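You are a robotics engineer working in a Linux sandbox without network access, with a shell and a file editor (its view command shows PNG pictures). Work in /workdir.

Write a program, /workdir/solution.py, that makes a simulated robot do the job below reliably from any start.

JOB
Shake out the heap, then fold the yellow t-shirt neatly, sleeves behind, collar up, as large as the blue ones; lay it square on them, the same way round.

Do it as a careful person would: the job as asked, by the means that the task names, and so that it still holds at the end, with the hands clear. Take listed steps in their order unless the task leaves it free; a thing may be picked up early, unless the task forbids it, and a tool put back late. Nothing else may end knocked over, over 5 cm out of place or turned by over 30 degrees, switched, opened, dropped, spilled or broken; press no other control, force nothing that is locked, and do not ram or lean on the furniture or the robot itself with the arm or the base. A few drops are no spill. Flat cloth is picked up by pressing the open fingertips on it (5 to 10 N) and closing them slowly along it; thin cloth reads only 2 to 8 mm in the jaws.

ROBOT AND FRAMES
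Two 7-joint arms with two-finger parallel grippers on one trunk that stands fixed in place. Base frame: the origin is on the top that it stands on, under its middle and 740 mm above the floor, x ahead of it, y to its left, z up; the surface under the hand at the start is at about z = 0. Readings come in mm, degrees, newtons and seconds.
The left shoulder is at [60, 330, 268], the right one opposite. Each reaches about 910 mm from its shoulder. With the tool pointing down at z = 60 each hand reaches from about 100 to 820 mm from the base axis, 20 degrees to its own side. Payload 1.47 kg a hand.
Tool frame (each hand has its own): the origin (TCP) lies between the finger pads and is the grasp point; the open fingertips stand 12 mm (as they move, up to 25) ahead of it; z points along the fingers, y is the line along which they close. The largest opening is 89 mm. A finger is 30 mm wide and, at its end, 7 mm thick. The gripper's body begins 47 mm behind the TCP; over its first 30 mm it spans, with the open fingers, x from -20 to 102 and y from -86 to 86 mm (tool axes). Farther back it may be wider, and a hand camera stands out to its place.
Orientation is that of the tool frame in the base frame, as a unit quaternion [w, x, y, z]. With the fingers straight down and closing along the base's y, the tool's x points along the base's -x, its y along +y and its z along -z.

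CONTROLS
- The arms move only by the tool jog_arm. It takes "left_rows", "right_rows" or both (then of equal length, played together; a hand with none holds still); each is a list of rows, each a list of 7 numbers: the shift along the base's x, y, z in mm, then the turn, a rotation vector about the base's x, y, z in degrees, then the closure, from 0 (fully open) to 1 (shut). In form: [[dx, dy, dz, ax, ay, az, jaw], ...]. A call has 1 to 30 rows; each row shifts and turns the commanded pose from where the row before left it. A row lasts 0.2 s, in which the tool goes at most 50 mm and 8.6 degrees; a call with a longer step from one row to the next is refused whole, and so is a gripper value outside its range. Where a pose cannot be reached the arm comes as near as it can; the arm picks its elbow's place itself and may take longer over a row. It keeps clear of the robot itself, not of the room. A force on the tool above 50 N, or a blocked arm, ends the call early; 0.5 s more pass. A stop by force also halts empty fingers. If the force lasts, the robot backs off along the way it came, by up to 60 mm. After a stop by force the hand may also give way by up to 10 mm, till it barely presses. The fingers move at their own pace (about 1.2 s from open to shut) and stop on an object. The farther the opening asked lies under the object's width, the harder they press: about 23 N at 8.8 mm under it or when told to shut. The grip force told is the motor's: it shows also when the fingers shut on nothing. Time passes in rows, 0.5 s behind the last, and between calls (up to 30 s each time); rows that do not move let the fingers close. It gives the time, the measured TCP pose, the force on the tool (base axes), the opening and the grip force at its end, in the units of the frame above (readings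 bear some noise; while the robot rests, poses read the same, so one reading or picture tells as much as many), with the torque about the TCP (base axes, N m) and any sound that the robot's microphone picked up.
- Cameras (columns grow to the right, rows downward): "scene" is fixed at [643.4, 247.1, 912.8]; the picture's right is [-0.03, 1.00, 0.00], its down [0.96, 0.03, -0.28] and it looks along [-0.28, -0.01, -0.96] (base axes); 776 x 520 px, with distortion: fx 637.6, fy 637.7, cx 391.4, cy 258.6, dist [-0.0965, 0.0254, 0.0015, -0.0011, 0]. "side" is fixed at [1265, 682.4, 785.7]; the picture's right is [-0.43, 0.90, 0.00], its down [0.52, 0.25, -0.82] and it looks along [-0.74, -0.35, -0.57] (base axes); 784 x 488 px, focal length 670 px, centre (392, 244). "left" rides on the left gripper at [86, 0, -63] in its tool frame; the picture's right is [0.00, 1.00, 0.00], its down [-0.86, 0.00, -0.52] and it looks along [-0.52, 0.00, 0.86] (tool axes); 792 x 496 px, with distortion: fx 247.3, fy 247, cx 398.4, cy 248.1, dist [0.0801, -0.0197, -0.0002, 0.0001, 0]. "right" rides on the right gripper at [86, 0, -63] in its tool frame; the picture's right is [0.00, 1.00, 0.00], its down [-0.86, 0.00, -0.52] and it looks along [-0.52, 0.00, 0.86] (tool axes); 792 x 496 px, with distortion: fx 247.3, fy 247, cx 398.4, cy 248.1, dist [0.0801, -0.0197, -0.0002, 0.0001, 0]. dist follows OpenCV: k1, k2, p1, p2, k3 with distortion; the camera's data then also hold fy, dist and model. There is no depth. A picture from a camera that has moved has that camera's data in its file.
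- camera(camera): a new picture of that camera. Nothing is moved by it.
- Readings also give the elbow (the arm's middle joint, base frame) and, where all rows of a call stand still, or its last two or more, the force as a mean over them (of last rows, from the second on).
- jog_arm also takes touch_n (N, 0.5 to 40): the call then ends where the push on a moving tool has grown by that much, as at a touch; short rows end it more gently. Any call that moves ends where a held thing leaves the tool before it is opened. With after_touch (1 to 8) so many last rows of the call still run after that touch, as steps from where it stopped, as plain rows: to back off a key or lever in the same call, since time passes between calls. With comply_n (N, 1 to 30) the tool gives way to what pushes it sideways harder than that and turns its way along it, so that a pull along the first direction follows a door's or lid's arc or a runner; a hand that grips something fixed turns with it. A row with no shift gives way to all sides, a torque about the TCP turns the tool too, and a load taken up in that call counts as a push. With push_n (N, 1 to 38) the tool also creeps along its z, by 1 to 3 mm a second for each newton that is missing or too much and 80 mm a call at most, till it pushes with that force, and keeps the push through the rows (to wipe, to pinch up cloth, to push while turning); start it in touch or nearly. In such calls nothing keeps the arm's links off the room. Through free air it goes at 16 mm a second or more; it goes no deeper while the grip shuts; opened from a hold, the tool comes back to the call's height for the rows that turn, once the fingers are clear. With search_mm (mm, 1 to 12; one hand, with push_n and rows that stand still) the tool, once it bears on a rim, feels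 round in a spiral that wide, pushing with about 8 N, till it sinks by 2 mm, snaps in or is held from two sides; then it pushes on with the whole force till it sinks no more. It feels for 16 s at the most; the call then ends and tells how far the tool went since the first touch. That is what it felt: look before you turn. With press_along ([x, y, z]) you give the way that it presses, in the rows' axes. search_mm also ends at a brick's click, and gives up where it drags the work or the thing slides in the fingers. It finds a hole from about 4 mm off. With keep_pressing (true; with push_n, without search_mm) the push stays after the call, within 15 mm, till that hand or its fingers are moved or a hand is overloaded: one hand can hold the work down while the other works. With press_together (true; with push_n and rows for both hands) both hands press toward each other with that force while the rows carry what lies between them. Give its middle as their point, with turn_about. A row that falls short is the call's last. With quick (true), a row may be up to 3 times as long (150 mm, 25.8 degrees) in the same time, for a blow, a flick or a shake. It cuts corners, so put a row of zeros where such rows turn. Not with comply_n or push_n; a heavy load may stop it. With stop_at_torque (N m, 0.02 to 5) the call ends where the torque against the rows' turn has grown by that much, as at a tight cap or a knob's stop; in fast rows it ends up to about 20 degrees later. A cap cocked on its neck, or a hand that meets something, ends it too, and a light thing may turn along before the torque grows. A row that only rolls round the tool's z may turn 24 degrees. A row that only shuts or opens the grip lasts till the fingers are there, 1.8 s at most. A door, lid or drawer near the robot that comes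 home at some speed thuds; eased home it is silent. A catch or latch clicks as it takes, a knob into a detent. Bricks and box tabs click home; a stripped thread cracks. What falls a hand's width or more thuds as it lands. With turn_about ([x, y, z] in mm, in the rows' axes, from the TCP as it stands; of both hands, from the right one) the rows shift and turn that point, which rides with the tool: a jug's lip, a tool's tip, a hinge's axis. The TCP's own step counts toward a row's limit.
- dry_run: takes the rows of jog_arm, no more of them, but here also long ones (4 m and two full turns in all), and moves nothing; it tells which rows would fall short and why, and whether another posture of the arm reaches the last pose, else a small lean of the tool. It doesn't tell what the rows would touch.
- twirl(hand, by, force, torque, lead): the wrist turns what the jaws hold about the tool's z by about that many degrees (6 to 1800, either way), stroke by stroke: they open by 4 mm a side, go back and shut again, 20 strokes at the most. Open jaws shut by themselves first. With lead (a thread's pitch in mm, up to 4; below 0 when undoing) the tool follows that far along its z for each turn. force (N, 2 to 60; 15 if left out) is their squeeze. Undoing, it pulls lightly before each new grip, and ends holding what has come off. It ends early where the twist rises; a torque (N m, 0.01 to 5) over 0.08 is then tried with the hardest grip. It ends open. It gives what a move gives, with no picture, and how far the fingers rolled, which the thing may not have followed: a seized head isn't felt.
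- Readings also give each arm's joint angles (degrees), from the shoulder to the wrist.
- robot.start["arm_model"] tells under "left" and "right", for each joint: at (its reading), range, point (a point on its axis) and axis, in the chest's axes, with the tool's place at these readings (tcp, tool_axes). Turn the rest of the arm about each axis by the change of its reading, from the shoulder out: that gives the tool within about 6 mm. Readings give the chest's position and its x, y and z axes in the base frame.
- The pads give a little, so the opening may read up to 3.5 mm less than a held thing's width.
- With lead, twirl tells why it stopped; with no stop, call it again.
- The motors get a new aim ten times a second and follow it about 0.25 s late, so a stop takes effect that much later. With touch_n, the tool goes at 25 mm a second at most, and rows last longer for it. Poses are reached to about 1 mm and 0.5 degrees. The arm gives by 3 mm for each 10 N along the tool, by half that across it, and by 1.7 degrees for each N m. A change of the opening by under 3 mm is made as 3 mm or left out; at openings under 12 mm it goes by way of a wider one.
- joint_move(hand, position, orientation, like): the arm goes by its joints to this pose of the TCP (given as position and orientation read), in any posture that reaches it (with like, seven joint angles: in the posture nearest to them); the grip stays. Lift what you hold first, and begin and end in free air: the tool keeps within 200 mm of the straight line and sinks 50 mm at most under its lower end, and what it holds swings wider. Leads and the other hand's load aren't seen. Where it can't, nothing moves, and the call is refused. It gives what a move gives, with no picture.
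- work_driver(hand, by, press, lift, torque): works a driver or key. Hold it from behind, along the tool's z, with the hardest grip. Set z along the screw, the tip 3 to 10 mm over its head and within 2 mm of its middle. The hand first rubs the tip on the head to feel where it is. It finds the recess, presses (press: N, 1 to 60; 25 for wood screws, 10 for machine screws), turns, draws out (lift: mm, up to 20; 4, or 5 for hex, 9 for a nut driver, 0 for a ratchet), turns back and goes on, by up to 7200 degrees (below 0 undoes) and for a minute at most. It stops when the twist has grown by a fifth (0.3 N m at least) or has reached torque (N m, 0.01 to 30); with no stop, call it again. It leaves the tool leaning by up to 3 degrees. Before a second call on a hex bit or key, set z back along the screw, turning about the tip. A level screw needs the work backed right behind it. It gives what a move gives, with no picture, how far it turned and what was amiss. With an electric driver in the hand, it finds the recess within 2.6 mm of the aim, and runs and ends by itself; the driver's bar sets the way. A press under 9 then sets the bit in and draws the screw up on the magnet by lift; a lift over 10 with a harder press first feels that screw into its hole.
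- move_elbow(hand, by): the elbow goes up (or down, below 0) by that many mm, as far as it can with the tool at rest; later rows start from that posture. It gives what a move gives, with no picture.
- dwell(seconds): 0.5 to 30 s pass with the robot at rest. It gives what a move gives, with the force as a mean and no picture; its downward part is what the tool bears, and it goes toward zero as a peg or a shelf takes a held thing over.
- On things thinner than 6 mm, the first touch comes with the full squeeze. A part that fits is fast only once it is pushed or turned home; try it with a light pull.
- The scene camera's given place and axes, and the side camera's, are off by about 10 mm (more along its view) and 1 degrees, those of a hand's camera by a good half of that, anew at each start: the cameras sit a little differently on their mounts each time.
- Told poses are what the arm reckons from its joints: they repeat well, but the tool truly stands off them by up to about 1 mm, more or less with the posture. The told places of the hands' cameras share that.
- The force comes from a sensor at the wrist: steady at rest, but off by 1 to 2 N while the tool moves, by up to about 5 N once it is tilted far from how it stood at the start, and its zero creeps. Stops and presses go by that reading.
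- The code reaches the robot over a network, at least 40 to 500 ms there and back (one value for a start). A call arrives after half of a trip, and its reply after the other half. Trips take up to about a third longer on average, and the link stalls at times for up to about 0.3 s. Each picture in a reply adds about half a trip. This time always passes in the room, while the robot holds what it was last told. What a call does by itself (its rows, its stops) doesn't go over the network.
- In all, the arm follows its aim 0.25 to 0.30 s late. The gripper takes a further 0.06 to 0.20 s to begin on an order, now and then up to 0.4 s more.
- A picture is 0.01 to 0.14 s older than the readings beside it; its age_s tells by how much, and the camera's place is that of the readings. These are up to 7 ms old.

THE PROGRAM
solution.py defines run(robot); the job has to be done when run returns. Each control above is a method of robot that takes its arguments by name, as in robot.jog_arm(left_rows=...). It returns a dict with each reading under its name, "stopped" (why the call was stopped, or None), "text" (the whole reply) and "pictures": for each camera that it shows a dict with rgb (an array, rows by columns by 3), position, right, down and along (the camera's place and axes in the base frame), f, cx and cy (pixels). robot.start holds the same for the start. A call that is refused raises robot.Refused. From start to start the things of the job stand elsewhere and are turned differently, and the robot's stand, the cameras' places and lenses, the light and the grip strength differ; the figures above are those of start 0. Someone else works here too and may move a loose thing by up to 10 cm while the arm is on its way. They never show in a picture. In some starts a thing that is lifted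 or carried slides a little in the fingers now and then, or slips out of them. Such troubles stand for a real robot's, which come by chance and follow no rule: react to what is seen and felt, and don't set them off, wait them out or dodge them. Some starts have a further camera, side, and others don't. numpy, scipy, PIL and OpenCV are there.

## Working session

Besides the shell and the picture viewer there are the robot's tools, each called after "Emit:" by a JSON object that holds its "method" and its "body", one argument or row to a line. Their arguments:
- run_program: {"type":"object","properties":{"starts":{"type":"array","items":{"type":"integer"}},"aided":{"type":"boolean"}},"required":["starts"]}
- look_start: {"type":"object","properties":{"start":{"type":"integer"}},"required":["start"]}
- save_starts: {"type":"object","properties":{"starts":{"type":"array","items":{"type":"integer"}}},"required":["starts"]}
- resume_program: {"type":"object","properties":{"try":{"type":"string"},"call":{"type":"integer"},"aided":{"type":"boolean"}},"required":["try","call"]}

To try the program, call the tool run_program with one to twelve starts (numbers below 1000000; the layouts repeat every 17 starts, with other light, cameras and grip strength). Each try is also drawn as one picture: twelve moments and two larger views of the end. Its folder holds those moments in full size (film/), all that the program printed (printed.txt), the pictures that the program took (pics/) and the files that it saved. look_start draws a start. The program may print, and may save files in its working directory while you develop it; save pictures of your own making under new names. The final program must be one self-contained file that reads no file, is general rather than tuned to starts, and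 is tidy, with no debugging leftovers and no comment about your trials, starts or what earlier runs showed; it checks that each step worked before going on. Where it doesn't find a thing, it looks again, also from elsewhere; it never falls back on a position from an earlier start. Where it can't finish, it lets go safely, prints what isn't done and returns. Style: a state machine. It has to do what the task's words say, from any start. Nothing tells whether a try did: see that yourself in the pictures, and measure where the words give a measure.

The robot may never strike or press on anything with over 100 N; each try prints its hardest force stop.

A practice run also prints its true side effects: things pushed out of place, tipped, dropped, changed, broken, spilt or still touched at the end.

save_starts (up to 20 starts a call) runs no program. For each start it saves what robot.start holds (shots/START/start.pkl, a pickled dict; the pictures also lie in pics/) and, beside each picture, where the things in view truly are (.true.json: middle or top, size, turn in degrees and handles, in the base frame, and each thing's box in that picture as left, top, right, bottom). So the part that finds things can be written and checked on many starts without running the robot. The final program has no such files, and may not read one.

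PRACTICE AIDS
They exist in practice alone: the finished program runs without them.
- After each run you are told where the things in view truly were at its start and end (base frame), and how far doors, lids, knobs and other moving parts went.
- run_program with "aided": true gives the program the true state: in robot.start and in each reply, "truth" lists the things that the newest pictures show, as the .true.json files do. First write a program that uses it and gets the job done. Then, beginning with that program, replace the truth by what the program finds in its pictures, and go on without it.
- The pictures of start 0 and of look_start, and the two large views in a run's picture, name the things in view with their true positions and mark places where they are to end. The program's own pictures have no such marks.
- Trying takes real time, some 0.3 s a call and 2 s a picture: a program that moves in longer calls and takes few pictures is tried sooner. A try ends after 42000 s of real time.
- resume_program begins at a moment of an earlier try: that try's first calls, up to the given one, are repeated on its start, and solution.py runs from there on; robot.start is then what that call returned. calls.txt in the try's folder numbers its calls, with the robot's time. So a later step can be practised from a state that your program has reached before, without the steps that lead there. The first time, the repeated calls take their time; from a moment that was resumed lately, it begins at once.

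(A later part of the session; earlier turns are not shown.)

```bash
cd /workdir; cat dev/lib.py dev/aid.py dev/mock0.py dev/spots.py dev/piles.py dev/ed.py dev/mont.py; cat dev/exp005.py
```

```text
import glob,pickle,json,sys
exec(compile(''.join(open(f).read() for f in sorted(glob.glob('/workdir/src/[a-z]_*.py'))),'/tmp/all_src.py','exec'))
open('/tmp/all_src.py','w').write(''.join(open(f).read() for f in sorted(glob.glob('/workdir/src/[a-z]_*.py'))))
np.set_printoptions(precision=1,suppress=True,linewidth=160)
ROOMS={**{i:(45,1032,430) for i in(0,1,8,11)},**{i:(-45,530,545) for i in(3,4,5,12,13,16)},**{i:(-45,622,545) for i in(2,6,7,10)},9:(-45,718,555),14:(135,290,425),15:(45,430,418)}
def start(i): return pickle.load(open(f'/workdir/shots/{i}/start.pkl','rb'))
def arms_of(s): return {h:Arm(s['arm_model'][h],np.array(s['chest position']),h=='left') for h in HANDS}
def loadview(f):
    p=json.load(open(f.replace('.png','.json'))); p['rgb']=cv2.imread(f)[...,::-1].copy(); return View(p)
def recs(f):
    with open(f,'rb') as fh:
        while True:
            try: yield pickle.load(fh)
            except EOFError: return
"""logging wrapper round the robot"""
import sys; sys.path.insert(0,'/workdir/dev')
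from lib import *
class Logged:
    def __init__(s,robot):
        s.r=robot; s.start=robot.start; s.Refused=robot.Refused; s.t0=s.tl=time.time(); s.n=0; s.f=open('log.pkl','wb'); s.yellow=None; s.t=0; s.note(robot.start)
        print('clock',time.strftime('%H:%M:%S'))
    def note(s,r):
        for t in r.get('truth') or []:
            if 'yellow' in t['name']: s.yellow=t
    def __getattr__(s,name):
        def f(**k):
            t=time.time(); think=t-s.tl
            try: r=getattr(s.r,name)(**k)
            except s.Refused as e: print('REFUSED',name,e,flush=True); s.tl=time.time(); raise
            s.n+=1; s.note(r); s.tl=time.time()
            pickle.dump((name,k,{a:b for a,b in r.items() if a!='pictures'}),s.f); s.f.flush()
            dt=(r.get('time') or s.t)-s.t; s.t+=dt; rows=k.get('left_rows') or k.get('right_rows') or []
            print(s.n,name,k.get('camera') or k.get('hand') or len(rows),'push'*('push_n' in k),'| think %.1f real %.0f/%.0f t %.1f(+%.1f)'%(think,s.tl-t,s.tl-s.t0,s.t,dt),r['stopped'] or '',
              *([f"{h[0]}{np.round(r[h+'_position']).astype(int).tolist()} w{r[h+'_width']:.1f} f{norm(np.array(r[h+'_force'])):.0f}" for h in HANDS] if 'left_position' in r else []),
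              *(['dq %.0f'%np.abs(np.array(k['like'])-r[k['hand']+'_joint angles']).max()] if name=='joint_move' else []),flush=True)
            return r
        return f
def true_pile(truth):
    if not any('blue' in t['name'] for t in truth): return Pile([-300,200,0],heading(45),(330,330),41)
    t=max([t for t in truth if 'blue' in t['name']],key=lambda t:t['centre'][2])
    return Pile(t['centre'],heading(t['yaw']+90),t['size'][:2],41)
def chart_picture(chart,outline=None,marks=()):
    im=np.ascontiguousarray(chart.merged(lambda rgb:rgb,0)[...,::-1]); im=np.clip(im*(110/max(np.median(im[chart.source>=0]),1)),0,255).astype('u1')
    if outline is not None: im[tuple(np.round(chart.index(outline.rim)).astype(int).T[::-1])]=(0,0,255)
    im=np.ascontiguousarray(im.transpose(1,0,2)[::-1,::-1]); n=len(im)-1
    for name,p in marks:
        i=chart.index(p); c=(int(n-i[1]),int(n-i[0])); cv2.circle(im,c,3,(255,0,0),-1); cv2.putText(im,name,(c[0]+4,c[1]-4),0,.45,(255,255,255),1)
    return im
"""kinematics-only stand-in for the robot: catches exceptions"""
import sys; sys.path.insert(0,'/workdir/dev')
from lib import *
class Refused(Exception): pass
class Kin:
    Refused=Refused
    def __init__(s,i):
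        s.start=start(i); s.arms=arms_of(s.start); s.q={h:np.radians(s.start[h+'_joint angles']) for h in HANDS}; s.w={h:88.8 for h in HANDS}; s.t=0
        a,e,w=ROOMS[i%17]; s.room=Room(a,e,w); s.pl=Planner(s.arms,s.room); s.minc=999; s.i=i
        th={}
        for f in glob.glob(f'/workdir/shots/{i}/pics/*.true.json'):
            for t in json.load(open(f))['things']: th[(t['name'],t['centre'][2])]=t
        s.truth=s.start['truth']=sorted(th.values(),key=lambda t:(t['name'][0]!='y',-t['centre'][2]))
    def reply(s,stopped=None):
        r=dict(stopped=stopped,text='',time=round(s.t,1),truth=s.truth)
        for h in HANDS:
            p,R=s.arms[h].pose(s.q[h][None]); x,y,z,w=Rotation.from_matrix(R[0]).as_quat()
            r.update({h+'_position':p[0].tolist(),h+'_orientation':[w,x,y,z],h+'_joint angles':np.degrees(s.q[h]).tolist(),h+'_width':max(s.w[h],4),h+'_force':[0,0,0],h+'_gripper_force':0})
        return r
    def check(s,what):
        c=min(s.pl.clearance(h,s.q[h][None],s.arms[other(h)].spheres(s.q[other(h)][None])[0])[0] for h in HANDS)
        if c<10 and c<s.minc-3: print('   MOCK clearance',round(c),what)
        s.minc=c if c<10 else 999
    def jog_arm(s,left_rows=None,right_rows=None,quick=False,**k):
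        rows={h:np.array(r) for h,r in(('left',left_rows),('right',right_rows)) if r is not None}
        cmd={h:[a[0] for a in s.arms[h].pose(s.q[h][None])] for h in rows}; n=len(next(iter(rows.values())))
        assert n<=30 and not(quick and 'push_n' in k)
        for j in range(n):
            for h,r in rows.items():
                assert norm(r[j,:3])<=50*(1+2*quick) and norm(r[j,3:6])<=8.6*(1+2*quick) and 0<=r[j,6]<=1,r[j]
                cmd[h]=[cmd[h][0]+r[j,:3],spin(np.radians(r[j,3:6]))@cmd[h][1]]
                q,m=s.arms[h].follow(s.q[h][None],*cmd[h],4); s.q[h]=q[0]; s.w[h]=89*(1-r[j,6])
                if m[0]>10: print('   MOCK miss',h,m)
            s.check('jog')
        s.t+=n*.2+.5; return s.reply()
    def joint_move(s,hand,position,orientation,like):
        a=s.q[hand]; b=np.radians(like)
        for t in np.linspace(0,1,12): s.q[hand]=a+t*(b-a); s.check('jm')
        s.t+=1.5+np.abs(b-a).max()*1.5; return s.reply()
    def dwell(s,seconds): s.t+=seconds; return s.reply()
    def camera(s,camera):
        p=dict(s.start['pictures'][camera])
        if camera in HANDS:
            P,R=[a[0] for a in s.arms[camera].pose(s.q[camera][None])]; ax=CAMERA_AXES@R.T
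            p.update(position=P+R@CAMERA_PLACE,right=ax[0],down=ax[1],along=ax[2])
        v=View(p); im=np.zeros_like(p['rgb']); im[:]=(130,120,100)
        cv2.fillPoly(im,[v.project(np.array(s.truth[0]['corners'])*[1,1,0]).astype('i4')],(150,120,40)); p['rgb']=im
        return dict(stopped=None,text='',pictures={camera:p},truth=s.truth)
import sys; sys.path.insert(0,'/workdir/dev')
from lib import *
from mock0 import Kin
PILES={2:(-211,99,50),3:(-262,231,44),4:(-268,172,38),5:(-237,176,20),6:(-201,173,65),7:(-189,150,49),9:(-164,121,61),10:(-172,147,35),12:(-227,122,50),13:(-271,166,27),16:(-295,261,60),15:(-250,-420,45)}
def true_pile(i):
    k=Kin(i); b=[t for t in k.truth if 'blue' in t['name']]
    if b and i%17 not in(15,): return Box(b[0]['centre'],b[0]['yaw']+90,(205,226),41.)
    x,y,a=PILES[i%17]; return Box([x,y,0],a,(205,226),41.)
def setup(i):
    k=Kin(i); room=k.room; room.pile=true_pile(i); h=Handler(Body(k),room); size=np.array([208.,234.])
    tows=[Tow(h,hand,c,size) for hand in HANDS for c in CORNERS]; return k,h,tows,Spots(h,tows,size),size
def canvas(room,h):
    im=np.full((440,440,3),255,'u1'); px=lambda p:np.stack([220-p[...,1]/4.6,240-p[...,0]/4.6],-1).astype('i4')
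    c=np.array([(room.end-a)*room.axes[0]+(room.wall-b)*room.axes[1] for a,b in((0,0),(1430,0),(1430,810),(0,810))]); cv2.fillPoly(im,[px(c)],(190,215,225)); cv2.line(im,px(c[0]),px(c[1]),(0,0,0),3)
    for p,r in h.posts: cv2.circle(im,px(p),int(r/4.6),(60,60,60),-1)
    cv2.fillPoly(im,[px(room.pile.corners())],(200,140,60)); cv2.circle(im,px(room.pile.at([0,100])),4,(90,40,0),-1); return im,px
if __name__=='__main__':
    ims=[]
    for i in map(int,sys.argv[1:]):
        t=time.time(); k,h,tows,S,size=setup(i); im,px=canvas(h.room,h); f=S.best
        parts=[S.fold_cost(*x).min() for x in[side_fold(f,s,104) for s in(1,-1)]+[half_fold(f,234)]]
        cv2.polylines(im,[px(f.at(pattern()[:len(pattern())//2])),px(f.at(pattern()[len(pattern())//2:]))],False,(0,140,220),2)
        shirt=Frame(f.at([0,117]),f.angle+180); w=min(((*t_.way(shirt),t_) for t_ in tows),key=lambda w:w[0]); cv2.polylines(im,[px(w[1])],False,(0,0,255),1)
        print(i,'t %.0f'%(time.time()-t),'best %.1f'%S.folding.min(),f.origin,f.angle,np.round(parts,1),'tow %.1f'%w[0],w[3].hand,w[3].corner,{int(a):int(S.folding[S.frames.angle==a].min()) for a in np.arange(0,360,12) if S.folding[S.frames.angle==a].min()<35},flush=True)
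        cv2.putText(im,str(i),(5,20),0,.7,(0,0,0),2); ims.append(im)
    while len(ims)%3: ims.append(ims[0]*0)
    cv2.imwrite('/tmp/m.jpg',np.vstack([np.hstack(ims[i:i+3]) for i in range(0,len(ims),3)]))
import sys,os; sys.path.insert(0,'/workdir/dev')
from lib import *
def pile_views():
    out=[]
    for run in sorted(glob.glob('/workdir/runs/006_start*')):
        i=int(run.split('start')[1]); arms=arms_of(start(i)); files=sorted(f for f in glob.glob(run+'/pics/*.png') if not os.path.basename(f).startswith('000')); k=0; now=start(i); L=list(recs(run+'/log.pkl'))
        blue=[t for n,a,r in L for t in r.get('truth') or [] if 'blue' in t['name']]
        for n,a,r in L:
            if n!='camera': now=r; continue
            f=files[k]; k+=1
            if k>3: break
            v=loadview(f); v.file=f; sp={h:arms[h].spheres(np.radians(now[h+'_joint angles'])[None])[0] for h in HANDS}
            def pose(h):
                w,x,yy,z=now[h+'_orientation']; return np.array(now[h+'_position']),Rotation.from_quat([x,yy,z,w]).as_matrix()
            v.blinds=np.concatenate([POLE_SPHERES]+[own_blinds(sp[h],*[pose(h)[0]+TIP*pose(h)[1][:,2],pose(h)[1]]) if h==a['camera'] else with_radii(sp[h],RADII+14) for h in HANDS])
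            out.append((i,v,max(blue,key=lambda t:t['centre'][2]),{t['centre'][2]:(t['centre'][:2],t['yaw'],t['size']) for t in blue}))
    return out
if __name__=='__main__':
    TIP=0; ims=[]
    for i,v,t,al in pile_views():
        print(i,v.position,al); up=heading(t['yaw']+90); side=np.cross(up,UP); g=np.arange(-150,150,1.4)
        cells=at_height(t['centre'],39)+g[None,:,None]*side-g[:,None,None]*up; im=cv2.remap(v.rgb,v.project(cells),None,cv2.INTER_CUBIC)[...,::-1].copy(); cv2.putText(im,str(i),(3,14),0,.5,(0,0,255),1); ims.append(im)
    while len(ims)%6: ims.append(ims[0]*0)
    cv2.imwrite('/tmp/m.jpg',np.vstack([np.hstack(ims[i:i+6]) for i in range(0,len(ims),6)]),[1,92])
def edit(f,*pairs):
    s=open('/workdir/'+f).read()
    for a,b in pairs:
        assert s.count(a)==1,(f,a,s.count(a)); s=s.replace(a,b)
    open('/workdir/'+f,'w').write(s)
import sys,cv2,numpy as np
def mont(files,cols,out,w=640):
    ims=[]
    for f in files:
        im=cv2.imread(f) if isinstance(f,str) else f
        h=int(w*0.66); s=min(w/im.shape[1],h/im.shape[0]); r=cv2.resize(im,None,fx=s,fy=s,interpolation=cv2.INTER_AREA if s<1 else cv2.INTER_CUBIC)
        c=np.zeros((h,w,3),'u1'); c[:r.shape[0],:r.shape[1]]=r[:h,:w]
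        if isinstance(f,str): cv2.putText(c,f.replace('runs/','').replace('pics/','').replace('.png',''),(4,16),0,.55,(0,0,255),2)
        ims.append(c)
    while len(ims)%cols: ims.append(ims[0]*0)
    cv2.imwrite(out,np.vstack([np.hstack(ims[i:i+cols]) for i in range(0,len(ims),cols)]),[cv2.IMWRITE_JPEG_QUALITY,90])
if __name__=='__main__': mont(sys.argv[3:],int(sys.argv[1]),'/tmp/m.jpg',int(sys.argv[2]))
import sys; sys.path.insert(0,'/workdir/dev')
from aid import *
import traceback
NAMES=['H1','H2','S1','S2']
def layout(robot):
    return min(range(34),key=lambda i:np.abs(np.array(start(i)['left_position'])-robot.start['left_position']).max())
class Exp:
    def __init__(s,robot,variant):
        s.robot=robot; s.body=Body(robot); s.k=0; s.variant=variant
        views=[View(p) for k,p in robot.start['pictures'].items() if k!='side']
        s.room=find_room(views,[a.base for a in s.body.arms.values()]); s.room.pile=true_pile(robot.start['truth'])
        print('room',bearing(s.room.axes[0]),s.room.end,s.room.wall)
        s.h=Handler(s.body,s.room)
    def see(s,points):
        views=s.h.survey(points); t=s.robot.yellow; s.k+=1
        chart=Chart(points.mean(0),500,views,s.room); mask=largest_patch((chart.merged(yellowness)>0)&(s.room.on_table(chart.cells)>-80))
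        s.o=Outline(chart,mask); s.c=dict(zip(NAMES,np.array(t['own_corners'],float))); s.c['N']=np.array(t['neck'],float)
        print('SEE',s.k,'area %.0f'%s.o.area,'open',t['lies_open'],'top',t['top_z'],{k:(v.tolist(),round(float(s.o.inside(v)))) for k,v in s.c.items()},flush=True)
        print('   dists',{a+b:round(float(norm(s.c[a]-s.c[b]))) for i,a in enumerate(s.c) for b in list(s.c)[i+1:]})
        cv2.imwrite(f'chart{s.k}.jpg',chart_picture(chart,s.o,s.c.items()))
    def grip(s,tip,play=25):
        d=s.o.inward(tip); return Grip(tip+d*(34 if s.o.inside(tip)<12 else 22),bearing(d),play)
    def lay(s,*a):
        if time.time()-s.robot.t0>2900: raise TimeoutError
        try: s.lay_(*a)
        except Trouble as e:
            print('TROUBLE',e,s.body.now['text'][:300])
            if str(e).startswith('no '): raise Trouble('no plan')
            Rows(s.body,HANDS).by(2*UP,opening=89,least=5).by(80*UP*(min(s.body.pose(h)[0][2] for h in HANDS)<120)).play()
            s.see(np.array(s.robot.yellow['centre'])*[1,1,0]+heading(np.arange(0,360,15.))*250); s.ahead=heading(0.)
    def lay_(s,grips,span,hang,wide,style):
        foot=np.array([(b,a) for b in np.linspace(-20,hang,7) for a in np.linspace(-wide/2,wide/2,5)])
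        for n,(cost,keys,ahead) in enumerate(s.h.lay_options(grips,span,hang,foot)):
            courses=s.h.plan(keys); print('  option',n,'%.1f'%cost,list(keys),bool(courses))
            if courses or n>14: break
        if not courses: raise Trouble('no plan')
        for h,c in courses.items(): print('  ',h,c.positions.round().tolist(),'strain %.1f'%c.strain)
        if len(courses)==2:
            mid=sum(c.positions for c in courses.values())/2
            for c in courses.values(): c.positions[3:]-=unit(c.positions-mid)[3:]*35
        s.h.pinch(courses); P=lambda i:s.h.poses(courses,i)
        rows=Rows(s.body,courses).by(25*UP,130).to(P(2),300).to(P(3),420).to(P(4),420)
        if len(courses)==2:
            rows.play(); rows=Rows(s.body,courses); mid=sum(p for p,_ in rows.poses.values())/2
            rows.to({h:(p+unit(p-mid)*65,R) for h,(p,R) in rows.poses.items()},25).play(touch_n=4); print(s.body.now['text'][:400])
            for h,c in courses.items(): c.positions[4:]+=s.body.pose(h)[0]-c.positions[4]-unit(c.positions[4]-mid)*6
            print('SPAN',norm(s.body.pose('left')[0]-s.body.pose('right')[0]))
            rows=Rows(s.body,courses).to(P(4))
        if style=='swing':
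            for _ in range(2): rows.to(P(4.45),550).to(P(4),550)
        elif style=='wide':
            for _ in range(2): rows.to(P(4.8),450).to(P(4),450)
        elif style=='jerk':
            for _ in range(2): rows.to(P(3.2),740).to(P(4),740)
        rows.rest(2).play()
        t=s.robot.yellow; print('HANG',{k:v for k,v in zip(NAMES+['N'],t['own_corners']+[t['neck']])},t['lies_open'])
        s.body.look('side')
        Rows(s.body,courses).to(P(5),350).to(P(6),350).to(P(7),300).play()
        s.h.let_go(courses)
        end=np.mean([c.positions[-2] for c in courses.values()],0)*[1,1,0]; s.ahead=ahead
        s.robot.dwell(seconds=1); s.robot.dwell(seconds=1)
        s.see(end-foot[:,:1]*ahead+foot[:,1:]*np.cross(UP,ahead))
    def pair(s,a,b,style):
        D={'H1H2':(330,480,520),'S1S2':(510,430,520),'H1S2':(560,360,560),'H2S1':(560,360,560),'H1S1':(370,480,480),'H2S2':(370,480,480)}[a+b]
        print('PAIR',a,b); s.lay([s.grip(s.c[a],40),s.grip(s.c[b],40)],*D,style)
    def go(s):
        c=np.array(s.robot.yellow['centre'])*[1,1,0]; first,style,pref=s.variant
        s.see(c+heading(np.arange(0,360,15.))*150)
        if first=='tip': tip=s.o.rim[(norm(s.o.rim-s.o.centre)).argmax()]
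        else: tip=s.c[first]
        s.lay([s.grip(tip)],0,450,200,style)
        tip=s.o.rim[(s.o.rim@s.ahead).argmin()]
        s.lay([s.grip(tip)],0,580,240,style)
        for k in range(2):
            def cost(p): return sum(max(float(s.o.inside(s.c[x]))-10,0) for x in(p[:2],p[2:]))+max(170-norm(s.c[p[:2]]-s.c[p[2:]]),0)
            P={p:cost(p)+(0 if p[0]+p[2]==pref[k] or (pref[k]=='D' and p in('H1S2','H2S1')) else 25) for p in('H1H2','S1S2','H1S2','H2S1','H1S1','H2S2')}
            print(P)
            for p in sorted(P,key=P.get)[:3]:
                try: s.pair(p[:2],p[2:],style); break
                except Trouble as e:
                    print('TROUBLE',e)
                    if str(e)!='no plan': raise
VARIANTS={2:('tip','swing',['HH','SS']),9:('S1','wide',['SS','HH']),5:('tip','jerk',['D','HH']),1:('tip','wide',['HH','HH']),6:('N','jerk',['D','SS']),3:('S1','swing',['HH','HH'])}
def run(robot):
    i=layout(robot); print('start',i); robot=Logged(robot)
    try: Exp(robot,VARIANTS[i]).go()
    except Exception: traceback.print_exc(file=sys.stdout)
```

```bash
cd /workdir; cat dev/cloth.py dev/acts.py
```

```text
"""local two-layer t-shirt simulator (small-step PBD), mm and s"""
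import sys; sys.path.insert(0,'/workdir/dev')
import numpy as np, cv2
from scipy.spatial import Delaunay
from jit import jit
EX=(1,0,0,0); EY=(0,1,0,0); EZ=(0,0,1,0); EW=(0,0,0,1); XY=(1,1,0,0); XYZ=(1,1,1,0)
nrm=lambda v:np.linalg.norm(v,axis=-1)
HEM,PIT,CUFF,TIP,SHO,HPS=[np.array(p,float) for p in((170,0),(170,268),(206,260),(262,340),(149,427),(54,473))]
def neckline(front,n=40):
    a=np.linspace(0,np.pi/2,n); return np.c_[54*np.cos(a),473-(58 if front else 13)*np.sin(a)]
def resample(P,h):
    P=np.array(P,float); s=np.r_[0,np.cumsum(nrm(np.diff(P,axis=0)))]; t=np.linspace(0,s[-1],max(int(round(s[-1]/h)),1)+1)
    return np.c_[np.interp(t,s,P[:,0]),np.interp(t,s,P[:,1])][:-1]
def outline(front,h):
    parts=[([(0,0),HEM],0),([HEM,PIT],1),([PIT,CUFF],1),([CUFF,TIP],0),([TIP,SHO],1),([SHO,HPS],1),(neckline(front),0)]
    P=[];S=[];last=0
    for p,seam in parts:
        r=resample(p,h); P+=list(r); S+=[seam or last]+[seam]*(len(r)-1); last=seam
    P=np.array(P); S=np.array(S,bool); c=neckline(front)[-1:]*[0,1]
    return np.r_[P,c,P[:0:-1]*[-1,1]],np.r_[S,False,S[:0:-1]]
def make_mesh(h,seed=0):
    rng=np.random.default_rng(seed); uv=[]; side=[]; T=[]; ids={}
    for front in(1,0):
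        B,S=outline(front,h); poly=B.astype('f4')
        dist=lambda P:np.array([cv2.pointPolygonTest(poly,(float(a),float(b)),True) for a,b in P])
        g=np.array([(x+(j%2)*h/2,y) for j,y in enumerate(np.arange(-300,800,h*.866)) for x in np.arange(-550,550,h)])
        a=rng.uniform(0,1); g=(g-[0,240])@np.array([[np.cos(a),np.sin(a)],[-np.sin(a),np.cos(a)]])+[0,240]; g=g[dist(g)>.55*h]; g+=rng.normal(size=g.shape)*.1*h
        P=np.r_[B,g]
        for it in range(4):
            t=Delaunay(P).simplices; t=t[dist(P[t].mean(1))>.08*h]
            if it<3:
                s=np.zeros_like(P); c=np.zeros(len(P))
                for k in range(3): np.add.at(s,t[:,k],P[t].mean(1)); np.add.at(c,t[:,k],1)
                P[len(B):]=(s/np.maximum(c,1)[:,None])[len(B):]
        d1,d2=P[t[:,1]]-P[t[:,0]],P[t[:,2]]-P[t[:,0]]; flip=((d1[:,0]*d2[:,1]-d1[:,1]*d2[:,0])>0)!=bool(front); t[flip]=t[flip][:,::-1]
        m=[]
        for i,p in enumerate(P):
            seam=i<len(B) and S[i]; key=tuple(np.round(p,2)) if seam else (front,i,0)
            if key not in ids: ids[key]=len(uv); uv.append(p); side.append(0 if seam else 2*front-1)
            m.append(ids[key])
        T.append(np.c_[np.array(m)[t],np.full(len(t),front)])
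    return np.array(uv),np.array(side),np.concatenate(T)

@jit
def bend(x:'V',acc:'V',bi:'I',bk:'V',nb:'i',n:'i'):
    for i in range(n):
        acc[i]=0.
    for j in range(nb):
        e=j*4
        a=bi[e]
        b=bi[e+1]
        c=bi[e+2]
        d=bi[e+3]
        k=bk[j]
        f=x[a]*X(k)+x[b]*Y(k)+x[c]*Z(k)+x[d]*W(k)
        acc[a]-=f*X(k)
        acc[b]-=f*Y(k)
        acc[c]-=f*Z(k)
        acc[d]-=f*W(k)
@jit
def normals(x:'V',tri:'I',nt:'i',vn:'V',n:'i'):
    for i in range(n):
        vn[i]=0.
    for j in range(nt):
        e=j*4
        a=tri[e]
        b=tri[e+1]
        c=tri[e+2]
        f=cross(x[b]-x[a],x[c]-x[a])
        vn[a]+=f
        vn[b]+=f
        vn[c]+=f
    for i in range(n):
        f=vn[i]
        vn[i]=f*rsqrt(dot(f,f)+1e-6)
@jit
def broad(x:'V',n:'i',tri:'I',nt:'i',head:'I',nxt:'I',cell:'I',cand:'I',start:'I',old:'I',oldstart:'I',tmp:'I',cnt:'I',r:'f',lo:'f',inv:'f'):
    for i in range(n):
        p=floor(min(max((x[i]-lo)*inv,0.),62.))
        h=int(X(p)+Y(p)*64.+Z(p)*4096.)
        cell[i]=h
        nxt[i]=head[h]
        head[h]=i
        cnt[i]=0
    for t in range(nt):
        e=t*4
        a=tri[e]
        b=tri[e+1]
        c=tri[e+2]
        xa=x[a]
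        e1=x[b]-xa
        e2=x[c]-xa
        p=floor(min(max((min(min(xa,x[b]),x[c])-r-lo)*inv,0.),62.))
        q=floor(min(max((max(max(xa,x[b]),x[c])+r-lo)*inv,0.),62.))
        nn=cross(e1,e2)
        a2=dot(nn,nn)+1e-4
        g1=cross(e2,nn)/a2
        g2=cross(nn,e1)/a2
        nn=nn*rsqrt(a2)
        m1=-r*sqrt(dot(g1,g1))*.8
        m2=-r*sqrt(dot(g2,g2))*.8
        m0=1.+r*sqrt(dot(g1+g2,g1+g2))*.8
        x0=int(X(p))
        x1=int(X(q))+1
        for kz in range(int(Z(p)),int(Z(q))+1):
            for ky in range(int(Y(p)),int(Y(q))+1):
                h=(kz<<12)+(ky<<6)
                for kx in range(h+x0,h+x1):
                    i=head[kx]
                    while i>=0:
                        d=x[i]-xa
                        u=dot(d,g1)
                        v=dot(d,g2)
                        if max(max(abs(dot(d,nn))-r,(m1-u)),max(m2-v,u+v-m0))<0.:
                            if i!=a and i!=b and i!=c and cnt[i]<64:
                                tmp[(i<<6)+cnt[i]]=t
                                cnt[i]+=1
                        i=nxt[i]
    m=0
    for i in range(n):
        head[cell[i]]=-1
        start[i]=m
        h=oldstart[i]
        b=oldstart[i+1]
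        for kx in range(cnt[i]):
            t=tmp[(i<<6)+kx]
            c=0
            while h<b and old[h*2]<t:
                h+=1
            if h<b and old[h*2]==t:
                c=old[h*2+1]
            cand[m*2]=t
            cand[m*2+1]=c
            m+=1
    start[n]=m
    return m
@jit
def narrow(x:'V',w:'F',n:'i',tri:'I',nt:'i',tg:'V',cand:'I',start:'I',ci:'I',cd:'V',r:'f',ghost:'I'):
    for t in range(nt):
        e=t*4
        xa=x[tri[e]]
        e1=x[tri[e+1]]-xa
        e2=x[tri[e+2]]-xa
        nn=cross(e1,e2)
        a2=1./(dot(nn,nn)+1e-4)
        tg[e]=xa
        tg[e+1]=cross(e2,nn)*a2
        tg[e+2]=cross(nn,e1)*a2
        tg[e+3]=nn*sqrt(a2)
    m=0
    for i in range(n):
        p=x[i]
        for k in range(start[i],start[i+1]):
            e=cand[k*2]*4
            d=p-tg[e]
            u=dot(d,tg[e+1])
            v=dot(d,tg[e+2])
            s=1.-u-v
            lo=min(min(u,v),s)
            if lo<-.2:
                cand[k*2+1]=0
                continue
            nn=tg[e+3]
            h=dot(d,nn)
            g=cand[k*2+1]
            if g==0 or abs(h)>r or lo<0.:
                g=1
                if h<0.:
                    g=-1
                if lo<-.06:
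                    cand[k*2+1]=0
                else:
                    cand[k*2+1]=g
            if abs(h)<r and m<29990:
                a=tri[e]
                b=tri[e+1]
                c=tri[e+2]
                if ghost[i]>0 and ghost[a]+ghost[b]+ghost[c]>0:
                    cand[k*2+1]=0
                    continue
                nn=nn*float(g)
                if lo<0.:
                    u=max(u,0.)
                    v=max(v,0.)
                    s=max(s,0.)
                    lo=1./(u+v+s)
                    u*=lo
                    v*=lo
                    s*=lo
                    d=p-x[a]*s-x[b]*u-x[c]*v
                    h=dot(d,d)
                    if h>r*r:
                        continue
                    nn=d*rsqrt(h+1e-4)
                h=w[i]+w[a]*s*s+w[b]*u*u+w[c]*v*v
                if h>.15:
                    e=m*4
                    ci[e]=i
                    ci[e+1]=a
                    ci[e+2]=b
                    ci[e+3]=c
                    cd[m*2]=nn
                    cd[m*2+1]=s*EX+u*EY+v*EZ+EW/h
                    m+=1
    return m
@jit
def steps(x:'V',p:'V',v:'V',acc:'V',vn:'V',w:'F',n:'i',ei:'I',ed:'V',ne:'i',ci:'I',cd:'V',nc:'i',pin:'I',pv:'V',npin:'i',count:'i',dt:'f',th:'f',mu:'f',mug:'f',drag:'f',damp:'f',soft:'f',box:'V',nbox:'i',visc:'f'):
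    for it in range(count):
        for i in range(n):
            u=v[i]
            nn=vn[i]
            h=dot(u,nn)
            u=u*(1.-damp*dt)+(acc[i]*w[i]-9810.*EZ-nn*h*(abs(h)*drag+1.))*dt
            p[i]=x[i]
            x[i]+=u*dt
        for j in range(npin):
            i=pin[j]
            x[i]=p[i]+pv[j]*dt
        for j in range(ne):
            a=ei[j*2]
            b=ei[j*2+1]
            k=ed[j]
            d=x[b]-x[a]
            h=1.-X(k)*rsqrt(dot(d,d)+1e-6)
            d=d*max(h,h*soft)+(d-p[b]+p[a])*visc
            x[a]+=d*Y(k)
            x[b]-=d*Z(k)
        for j in range(nc):
            e=j*4
            i=ci[e]
            a=ci[e+1]
            b=ci[e+2]
            c=ci[e+3]
            nn=cd[j*2]
            k=cd[j*2+1]
            d=x[i]-x[a]*X(k)-x[b]*Y(k)-x[c]*Z(k)
            h=th-dot(d,nn)
            if h>0.:
                d=d-p[i]+p[a]*X(k)+p[b]*Y(k)+p[c]*Z(k)
                u=dot(d,nn)
                h=min(h,max(-u,0.)+.12)
                d=d-nn*u
                d=(nn*h-d*min(1.,mu*h*rsqrt(dot(d,d)+1e-12)))*W(k)
                x[i]+=d*w[i]
                x[a]-=d*(w[a]*X(k))
                x[b]-=d*(w[b]*Y(k))
                x[c]-=d*(w[c]*Z(k))
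        for i in range(n):
            u=x[i]
            h=th*.5-Z(u)
            if h>0.:
                d=(u-p[i])*XY
                u=u+EZ*h-d*min(1.,mug*h*rsqrt(dot(d,d)+1e-12))
            for j in range(nbox):
                e=j*5
                k=box[e+4]
                d=u-box[e]
                d=dot(d,box[e+1])*EX+dot(d,box[e+2])*EY+dot(d,box[e+3])*EZ
                d=(d-min(max(d,-k),k))*XYZ
                h=dot(d,d)
                if h<W(k)*W(k) and h>0. and w[i]>0.:
                    nn=(X(d)*box[e+1]+Y(d)*box[e+2]+Z(d)*box[e+3])*rsqrt(h)
                    h=min(W(k)-sqrt(h),1.)
                    d=u-p[i]
                    d=d-nn*dot(d,nn)
                    u=u+nn*h-d*min(1.,mug*h*rsqrt(dot(d,d)+1e-12))
            x[i]=u
            v[i]=(u-p[i])/dt
@jit
def untangle(x:'V',w:'F',n:'i',tri:'I',tg:'V',cand:'I',start:'I',nb:'I',nbs:'I',ghost:'I',push:'V',hold:'i'):
    m=0
    for i in range(n):
        push[i]=0.
        if ghost[i]>0:
            ghost[i]-=1
    for i in range(n):
        p=x[i]
        for k in range(start[i],start[i+1]):
            e=cand[k*2]*4
            nn=tg[e+3]
            h=dot(p-tg[e],nn)
            for q in range(nbs[i],nbs[i+1]):
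                j=nb[q*3]
                ee=x[j]-p
                g=dot(ee,nn)
                if h*(h+g)<0.:
                    f=-h/g
                    d=p+ee*f-tg[e]
                    u=dot(d,tg[e+1])
                    v=dot(d,tg[e+2])
                    if min(min(u,v),1.-u-v)>0.:
                        a=tri[e]
                        b=tri[e+1]
                        c=tri[e+2]
                        if j!=a and j!=b and j!=c:
                            m+=1
                            ghost[i]=hold
                            ghost[j]=hold
                            ghost[a]=hold
                            ghost[b]=hold
                            ghost[c]=hold
                            gr=0.
                            for o in range(q*3+1,q*3+3):
                                if nb[o]>=0:
                                    mm=cross(ee,x[nb[o]]-p)
                                    r=cross(nn,mm)
                                    r=r*rsqrt(dot(r,r)+1e-6)
                                    if dot(cross(ee,r),mm)<0.:
                                        r=-r
                                    gr+=r-nn*(2.*dot(ee,r)/g)
                            gr=gr*rsqrt(dot(gr,gr)+1.)
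                            push[i]+=gr*(1.-f)
                            push[j]+=gr*f
                            push[a]-=gr*(1.-u-v)
                            push[b]-=gr*u
                            push[c]-=gr*v
    return m
@jit
def nudge(x:'V',w:'F',push:'V',n:'i',k:'f'):
    for i in range(n):
        d=push[i]
        x[i]+=d*(k*min(w[i],1.)*rsqrt(max(dot(d,d),1.)))
@jit
def moved(x:'V',x0:'V',v:'V',n:'i',out:'F'):
    m=0.
    s=0.
    c=0.
    for i in range(n):
        c+=x[i]-x0[i]
    c=c/float(n)
    for i in range(n):
        d=x[i]-x0[i]-c
        m=max(m,dot(d,d))
        s+=dot(v[i],v[i])
    out[0]=sqrt(m)
    out[1]=sqrt(s/float(n))

class Cloth:
    def __init__(s,h=20.,seed=0,ell=13.,mu=.5,mug=.45,th=2.4,dt=.0015,soft=.25,damp=.6,visc=.02,hold=0,icm=.4):
        s.h,s.seed,s.ell,s.mu,s.mug,s.th,s.dt,s.soft,s.damp,s.visc=h,seed,ell,mu,mug,th,dt,soft,damp,visc
        s.uv,s.side,T=make_mesh(h,seed); n=s.n=len(s.uv); s.tri=np.ascontiguousarray(T,'i4'); t=T[:,:3]; uv=s.uv
        d1,d2=uv[t[:,1]]-uv[t[:,0]],uv[t[:,2]]-uv[t[:,0]]; A=np.abs(d1[:,0]*d2[:,1]-d1[:,1]*d2[:,0])/2
        m=np.bincount(t.ravel(),np.repeat(A/3,3)); m0=m.mean(); s.w0=(m0/np.maximum(m,.6*m0)).astype('f4')
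        E={}
        for j,(a,b,c) in enumerate(t):
            for p,q,o in((a,b,c),(b,c,a),(c,a,b)): E.setdefault((min(p,q),max(p,q)),[]).append((o,j))
        s.E=E; e=np.array(list(E))[np.random.default_rng(0).permutation(len(E))]; s.ei=np.ascontiguousarray(e,'i4'); s.rest=nrm(uv[e[:,0]]-uv[e[:,1]])
        def cot(a,b,c): u,v=uv[b]-uv[a],uv[c]-uv[a]; return u@v/abs(u[0]*v[1]-u[1]*v[0])
        bi=[];bk=[]
        for (a,b),o in E.items():
            if len(o)==2 and T[o[0][1],3]==T[o[1][1],3]:
                (c,j),(d,k)=o; c1,c2,c3,c4=cot(a,b,c),cot(a,b,d),cot(b,a,c),cot(b,a,d)
                bi.append((a,b,c,d)); bk.append(np.array([c3+c4,c1+c2,-c1-c3,-c2-c4])*np.sqrt(1/(A[j]+A[k])/m0))
        o=np.random.default_rng(0).permutation(len(bi)); s.bi=np.array(bi,'i4')[o]; s.bk1=np.array(bk)[o]; s.set_ell(ell)
        V=lambda k:np.zeros((k,4),'f4'); I=lambda k:np.zeros(k,'i4')
        s.x,s.p,s.v,s.acc,s.vn,s.x0=[V(n) for _ in range(6)]; s.tg=V(4*len(t)); s.ci=I(120000); s.cd=V(60000); s.ed=V(len(e))
        s.head=I(64**3)-1; s.nxt,s.cell,s.cnt=I(n),I(n),I(n); s.tmp=I(64*n); s.cand=[I(128*n),I(128*n)]; s.start=[I(n+1),I(n+1)]
        nb=sorted((p,q,o[0][0],o[1][0] if len(o)>1 else -1) for (a,b),o in E.items() for p,q in((a,b),(b,a))); nb=np.array(nb,'i4')
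        s.nb=nb[:,1:].copy(); s.nbs=np.searchsorted(nb[:,0],np.arange(n+1)).astype('i4'); s.ghost=I(n); s.push=V(n); s.tick=0; s.cross=0; s.hold=hold; s.icm=icm
        s.box=V(5*12); s.nbox=0; s.pins={}; s.out=np.zeros(2,'f4'); s.flat(); s.speed=0.; s.uv4=V(n); s.uv4[:,:2]=uv
        near=lambda p:int(nrm(uv-p).argmin())
        s.marks={'H1':near(HEM),'H2':near(HEM*[-1,1]),'S1':near(TIP*[-1,1]),'S2':near(TIP),'A1':near(SHO*[-1,1]),'A2':near(SHO),'N':near([0,460])}
    def set_ell(s,ell): s.ell=ell; s.bk=(s.bk1*np.sqrt(9810*ell**3)).astype('f4')
    def flat(s,origin=(0,0),angle=0,face=1):
        a=np.radians(angle); s.set(np.c_[((s.uv-[0,236])*[face,1])@np.array([[np.cos(a),np.sin(a)],[-np.sin(a),np.cos(a)]])+origin,s.th*(1+.55*face*s.side)])
    def set(s,x):
        s.x[:,:3]=x; s.v[:]=0; s.start[0][:]=0; s.start[1][:]=0; s.x0[:]=1e4; s.x0[0]=0; s.pins={}; s.weights(); s.speed=0.
    def weights(s):
        s.w=s.w0.copy(); s.pin=np.concatenate([np.zeros(0,int)]+[p[0] for p in s.pins.values()]).astype('i4'); s.w[s.pin]=0
        a,b=s.w[s.ei[:,0]],s.w[s.ei[:,1]]; s.ed[:,0]=s.rest; s.ed[:,1]=a/np.maximum(a+b,1e-6); s.ed[:,2]=b/np.maximum(a+b,1e-6); s.pv=np.zeros((len(s.pin),4),'f4')
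    def boxes(s,boxes):
        """(centre, axes as rows, half sizes, radius)"""
        s.nbox=len(boxes)
        for k,(c,R,half,r) in enumerate(boxes): s.box[5*k,:3]=c; s.box[5*k+1:5*k+4,:3]=R; s.box[5*k+4]=[*half,r]
    def layers(s,p):
        """triangles over a point, top first: (z, triangle, weights)"""
        t=s.tri[:,:3]; P=s.x[t,:2]-np.asarray(p)[:2]; c=P[:,[1,2,0],0]*P[:,[2,0,1],1]-P[:,[1,2,0],1]*P[:,[2,0,1],0]; w=c/(c.sum(1)[:,None]+1e-9)
        j=np.flatnonzero((w>=0).all(1)); z=(s.x[t[j],2]*w[j]).sum(1); o=np.argsort(-z); return z[o],j[o],w[j][o]
    def grab(s,name,tip,R,opening=42.,depth=60.,squeeze=.35):
        """pin what lies between the fingers; tip is the middle between the fingertips, R the tool frame"""
        across=R[:,0]*[1,1,0]; across/=nrm(across); along=np.cross(across,[0,0,-1.]); got=set()
        for a in(-9,0,9):
            for b in np.array((-.27,0,.27))*opening:
                q=tip+a*across+b*along; z,j,w=s.layers(q)
                for zz,jj,ww in zip(z,j,w):
                    if zz>tip[2]-depth and zz<tip[2]+70: got.add(int(s.tri[jj,ww.argmax()]))
        for p in s.pins.values(): got-=set(p[0].tolist())
        if not got: return 0
        i=np.array(sorted(got)); x=s.x[i,:3].astype(float); b=(x-tip)@along; reach=max(np.abs(b).max(),8)
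        x1=x-(1-squeeze)*b[:,None]*along; x1[:,2]+=(1-squeeze)*(reach-np.abs(b))*.9
        s.pins[name]=[i,(x-tip)@R,(x1-tip)@R,0.]; s.weights(); return len(i)
    def drop(s,name):
        if s.pins.pop(name,None): s.weights()
    def advance(s,T,poses=None):
        """poses: name -> (tip, frame, squeeze 0..1) at the end of T"""
        k=4; rounds=max(int(round(T/s.dt/k)),1); dt=T/rounds/k; nt=len(s.tri); n=s.n
        if s.pins:
            goal=np.concatenate([poses[h][0]+(p[1]+poses[h][2]*(p[2]-p[1]))@poses[h][1].T for h,p in s.pins.items()]); s.pv[:,:3]=(goal-s.x[s.pin,:3])/T
        for it in range(rounds):
            moved(s.x,s.x0,s.v,n,s.out); s.speed=float(s.out[1])
            if s.out[0]>4:
                s.cand.reverse(); s.start.reverse(); s.x0[:]=s.x
                s.ncand=broad(s.x,n,s.tri,nt,s.head,s.nxt,s.cell,s.cand[0],s.start[0],s.cand[1],s.start[1],s.tmp,s.cnt,8.,s.x.min(0)-1,1/18.); s.nbroad=getattr(s,'nbroad',0)+1
            s.nc=narrow(s.x,s.w,n,s.tri,nt,s.tg,s.cand[0],s.start[0],s.ci,s.cd,s.th+min(1+s.speed*.012,3.5),s.ghost)
            s.tick+=1
            if s.tick%4==0: s.cross=untangle(s.x,s.w,n,s.tri,s.tg,s.cand[0],s.start[0],s.nb,s.nbs,s.ghost,s.push,s.hold)
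            if s.cross: nudge(s.x,s.w,s.push,n,s.icm)
            if it%4==0: normals(s.x,s.tri,nt,s.vn,n)
            for half in range(2):
                bend(s.x,s.acc,s.bi,s.bk,len(s.bi),n)
                steps(s.x,s.p,s.v,s.acc,s.vn,s.w,n,s.ei,s.ed,len(s.ei),s.ci,s.cd,s.nc,s.pin,s.pv,len(s.pin),k//2,dt,s.th,s.mu,s.mug,.003,s.damp,s.soft,s.box,s.nbox,s.visc)
    def settle(s,most=1.5):
        for _ in range(int(most/.06)):
            s.advance(.06,{h:p[4] for h,p in s.pins.items()} if s.pins else None)
            if s.speed<3: break
    def at(s,name): return s.x[s.marks[name],:3].astype(float)
"""picks on the local cloth without arms"""
from draw import *
import time
UPv=np.array([0,0,1.]); un=lambda v:v/max(nrm(v),1e-9)
hd=lambda a:np.array([np.cos(np.radians(a)),np.sin(np.radians(a)),0]); brg=lambda v:np.degrees(np.arctan2(v[1],v[0]))
def down(closing): y=hd(closing); return np.stack([np.cross(y,-UPv),y,-UPv],1)
def tension(c,name):
    """pull of the cloth on a hand, in cloth weights"""
    m=np.zeros(c.n,bool); m[c.pins[name][0]]=1; a,b=c.ei.T; e=np.flatnonzero(m[a]!=m[b]); d=(c.x[b[e],:3]-c.x[a[e],:3])*np.where(m[a[e]],1,-1)[:,None]
    return (d*np.maximum(1-c.rest[e]/nrm(d),0)[:,None]).sum(0)/c.dt**2/9810/c.n
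class Hands:
    DT=.048
    def __init__(s,c,points,closings,opening=42.,depth=60):
        s.c=c; s.p=np.array([[p[0],p[1],6.] for p in points]); s.a=np.array(closings,float); s.sq=0.
        for k in range(len(s.p)):
            z=c.layers(s.p[k])[0]; s.p[k,2]=max(z[0]*.45 if len(z) else 0,3)
        s.got=[c.grab(k,s.p[k],down(s.a[k]),opening,depth) for k in range(len(s.p))]
        s.uv=[c.uv[c.pins[k][0]] if k in c.pins else np.zeros((0,2)) for k in range(len(s.p))]
        s.f=[s.p.copy(),s.p.copy()]; s.to(s.p,T=.3,sq=1.)
    def tick(s):
        s.f[0]+=(s.p-s.f[0])*.38; s.f[1]+=(s.f[0]-s.f[1])*.38
        s.c.advance(s.DT,{k:(s.f[1][k],down(s.a[k]),s.sq) for k in range(len(s.p))})
    def to(s,p,speed=300,T=None,a=None,sq=None):
        p=np.array(p,float)+0*s.p; n=max(int(round((T or nrm(p-s.p).max()/speed)/s.DT)),1); p0,a0,q0=s.p.copy(),s.a.copy(),s.sq
        for i in range(1,n+1):
            t=i/n; s.p=p0+t*(p-p0)
            if a is not None: s.a=a0+t*(a-a0)
            if sq is not None: s.sq=q0+t*(sq-q0)
            s.tick()
        return s
    def by(s,d,speed=300,**k): return s.to(s.p+d,speed,**k)
    def rest(s,T): return s.to(s.p,T=T)
    def stretch(s,most=560,limit=.55):
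        u=un(s.p[0]-s.p[1])
        while nrm(s.p[0]-s.p[1])<most and len(s.c.pins)==2 and tension(s.c,1)@u-tension(s.c,0)@u<2*limit: s.by(np.array([u,-u])*5,T=s.DT)
        s.p=s.f[1]+np.array([-u,u])*5
    def release(s,settle=1.,sq=.4):
        s.rest(.3); s.to(s.p,T=.15,sq=sq)
        for k in range(len(s.p)): s.c.drop(k)
        s.c.settle(settle)
def pick(c,points,closings,rng,sign=1,shake='jerk',top=None,spy=None,speed=350,ahead=None):
    h=Hands(c,points,closings); two=len(points)==2
    if not c.pins: return h
    ahead=np.cross(UPv,un((h.p[0]-h.p[1])*[1,1,0]))*sign if two else hd(closings[0]+180+rng.uniform(-70,70)) if ahead is None else ahead
    top=top or (rng.uniform(470,540) if two else rng.uniform(500,620)); d=hd(rng.uniform(0,360))*rng.uniform(0,300)
    mid=h.p.mean(0); narrow=(mid-h.p)*.12
    h.by(25*UPv,130).by(.1*d+top*.25*UPv+narrow,300); a=h.a.copy()
    if two: a=a+((brg(ahead)-a+90)%180-90)*rng.uniform(.3,1)
    h.to((h.p+.9*d)*[1,1,0]+top*UPv,420,a=a)
    if two: h.rest(.3); h.stretch()
    h.span=nrm(h.p[0]-h.p[-1]); h.rest(.2)
    for _ in range(2 if shake else 0):
        if shake=='jerk': h.by(-140*UPv,700).by(140*UPv,700)
        elif shake=='swing': h.by(110*ahead,550).by(-110*ahead,550)
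    h.rest(.5); h.hang=top-c.x[:,2].min()
    if spy: spy(h,ahead)
    L=min(h.hang+20,top) ; h.to(h.p*[1,1,0]+L*UPv,speed); h.to((h.p+ahead*(L+rng.uniform(0,70)))*[1,1,0]+12*UPv,speed); h.release(); h.ahead=ahead
    return h
def heap(c,rng):
    c.flat(angle=rng.uniform(0,360),face=rng.choice([-1,1])); i=rng.integers(c.n); h=Hands(c,[c.x[i]],[0]); h.by(520*UPv,700).rest(.3)
    for z in np.linspace(450,70,5): h.to(np.r_[c.x[:,:2].mean(0)+rng.normal(size=2)*35,z],400,a=h.a+rng.normal()*30)
    h.release()
def magic(c,names):
    """bring marks out of any state into two hands"""
    R=down(0); p=np.array([c.at(k) for k in names]); h=Hands.__new__(Hands); h.c=c; h.p=p; h.a=np.zeros(len(p)); h.sq=0; h.f=[p.copy(),p.copy()]
    for k,nm in enumerate(names): c.pins[k]=[np.array([c.marks[nm]]),np.zeros((1,3)),np.zeros((1,3)),0]
    c.weights(); return h
def mask_of(c,step=4.,half=400):
    o=(c.x[:,:2].min(0)+c.x[:,:2].max(0))/2-half; z,a,b,cnt=geometry(c,c.x,o,step,int(2*half/step)); return o,z,a,cnt
def area(c): return (mask_of(c)[1]>0).sum()*16.
```

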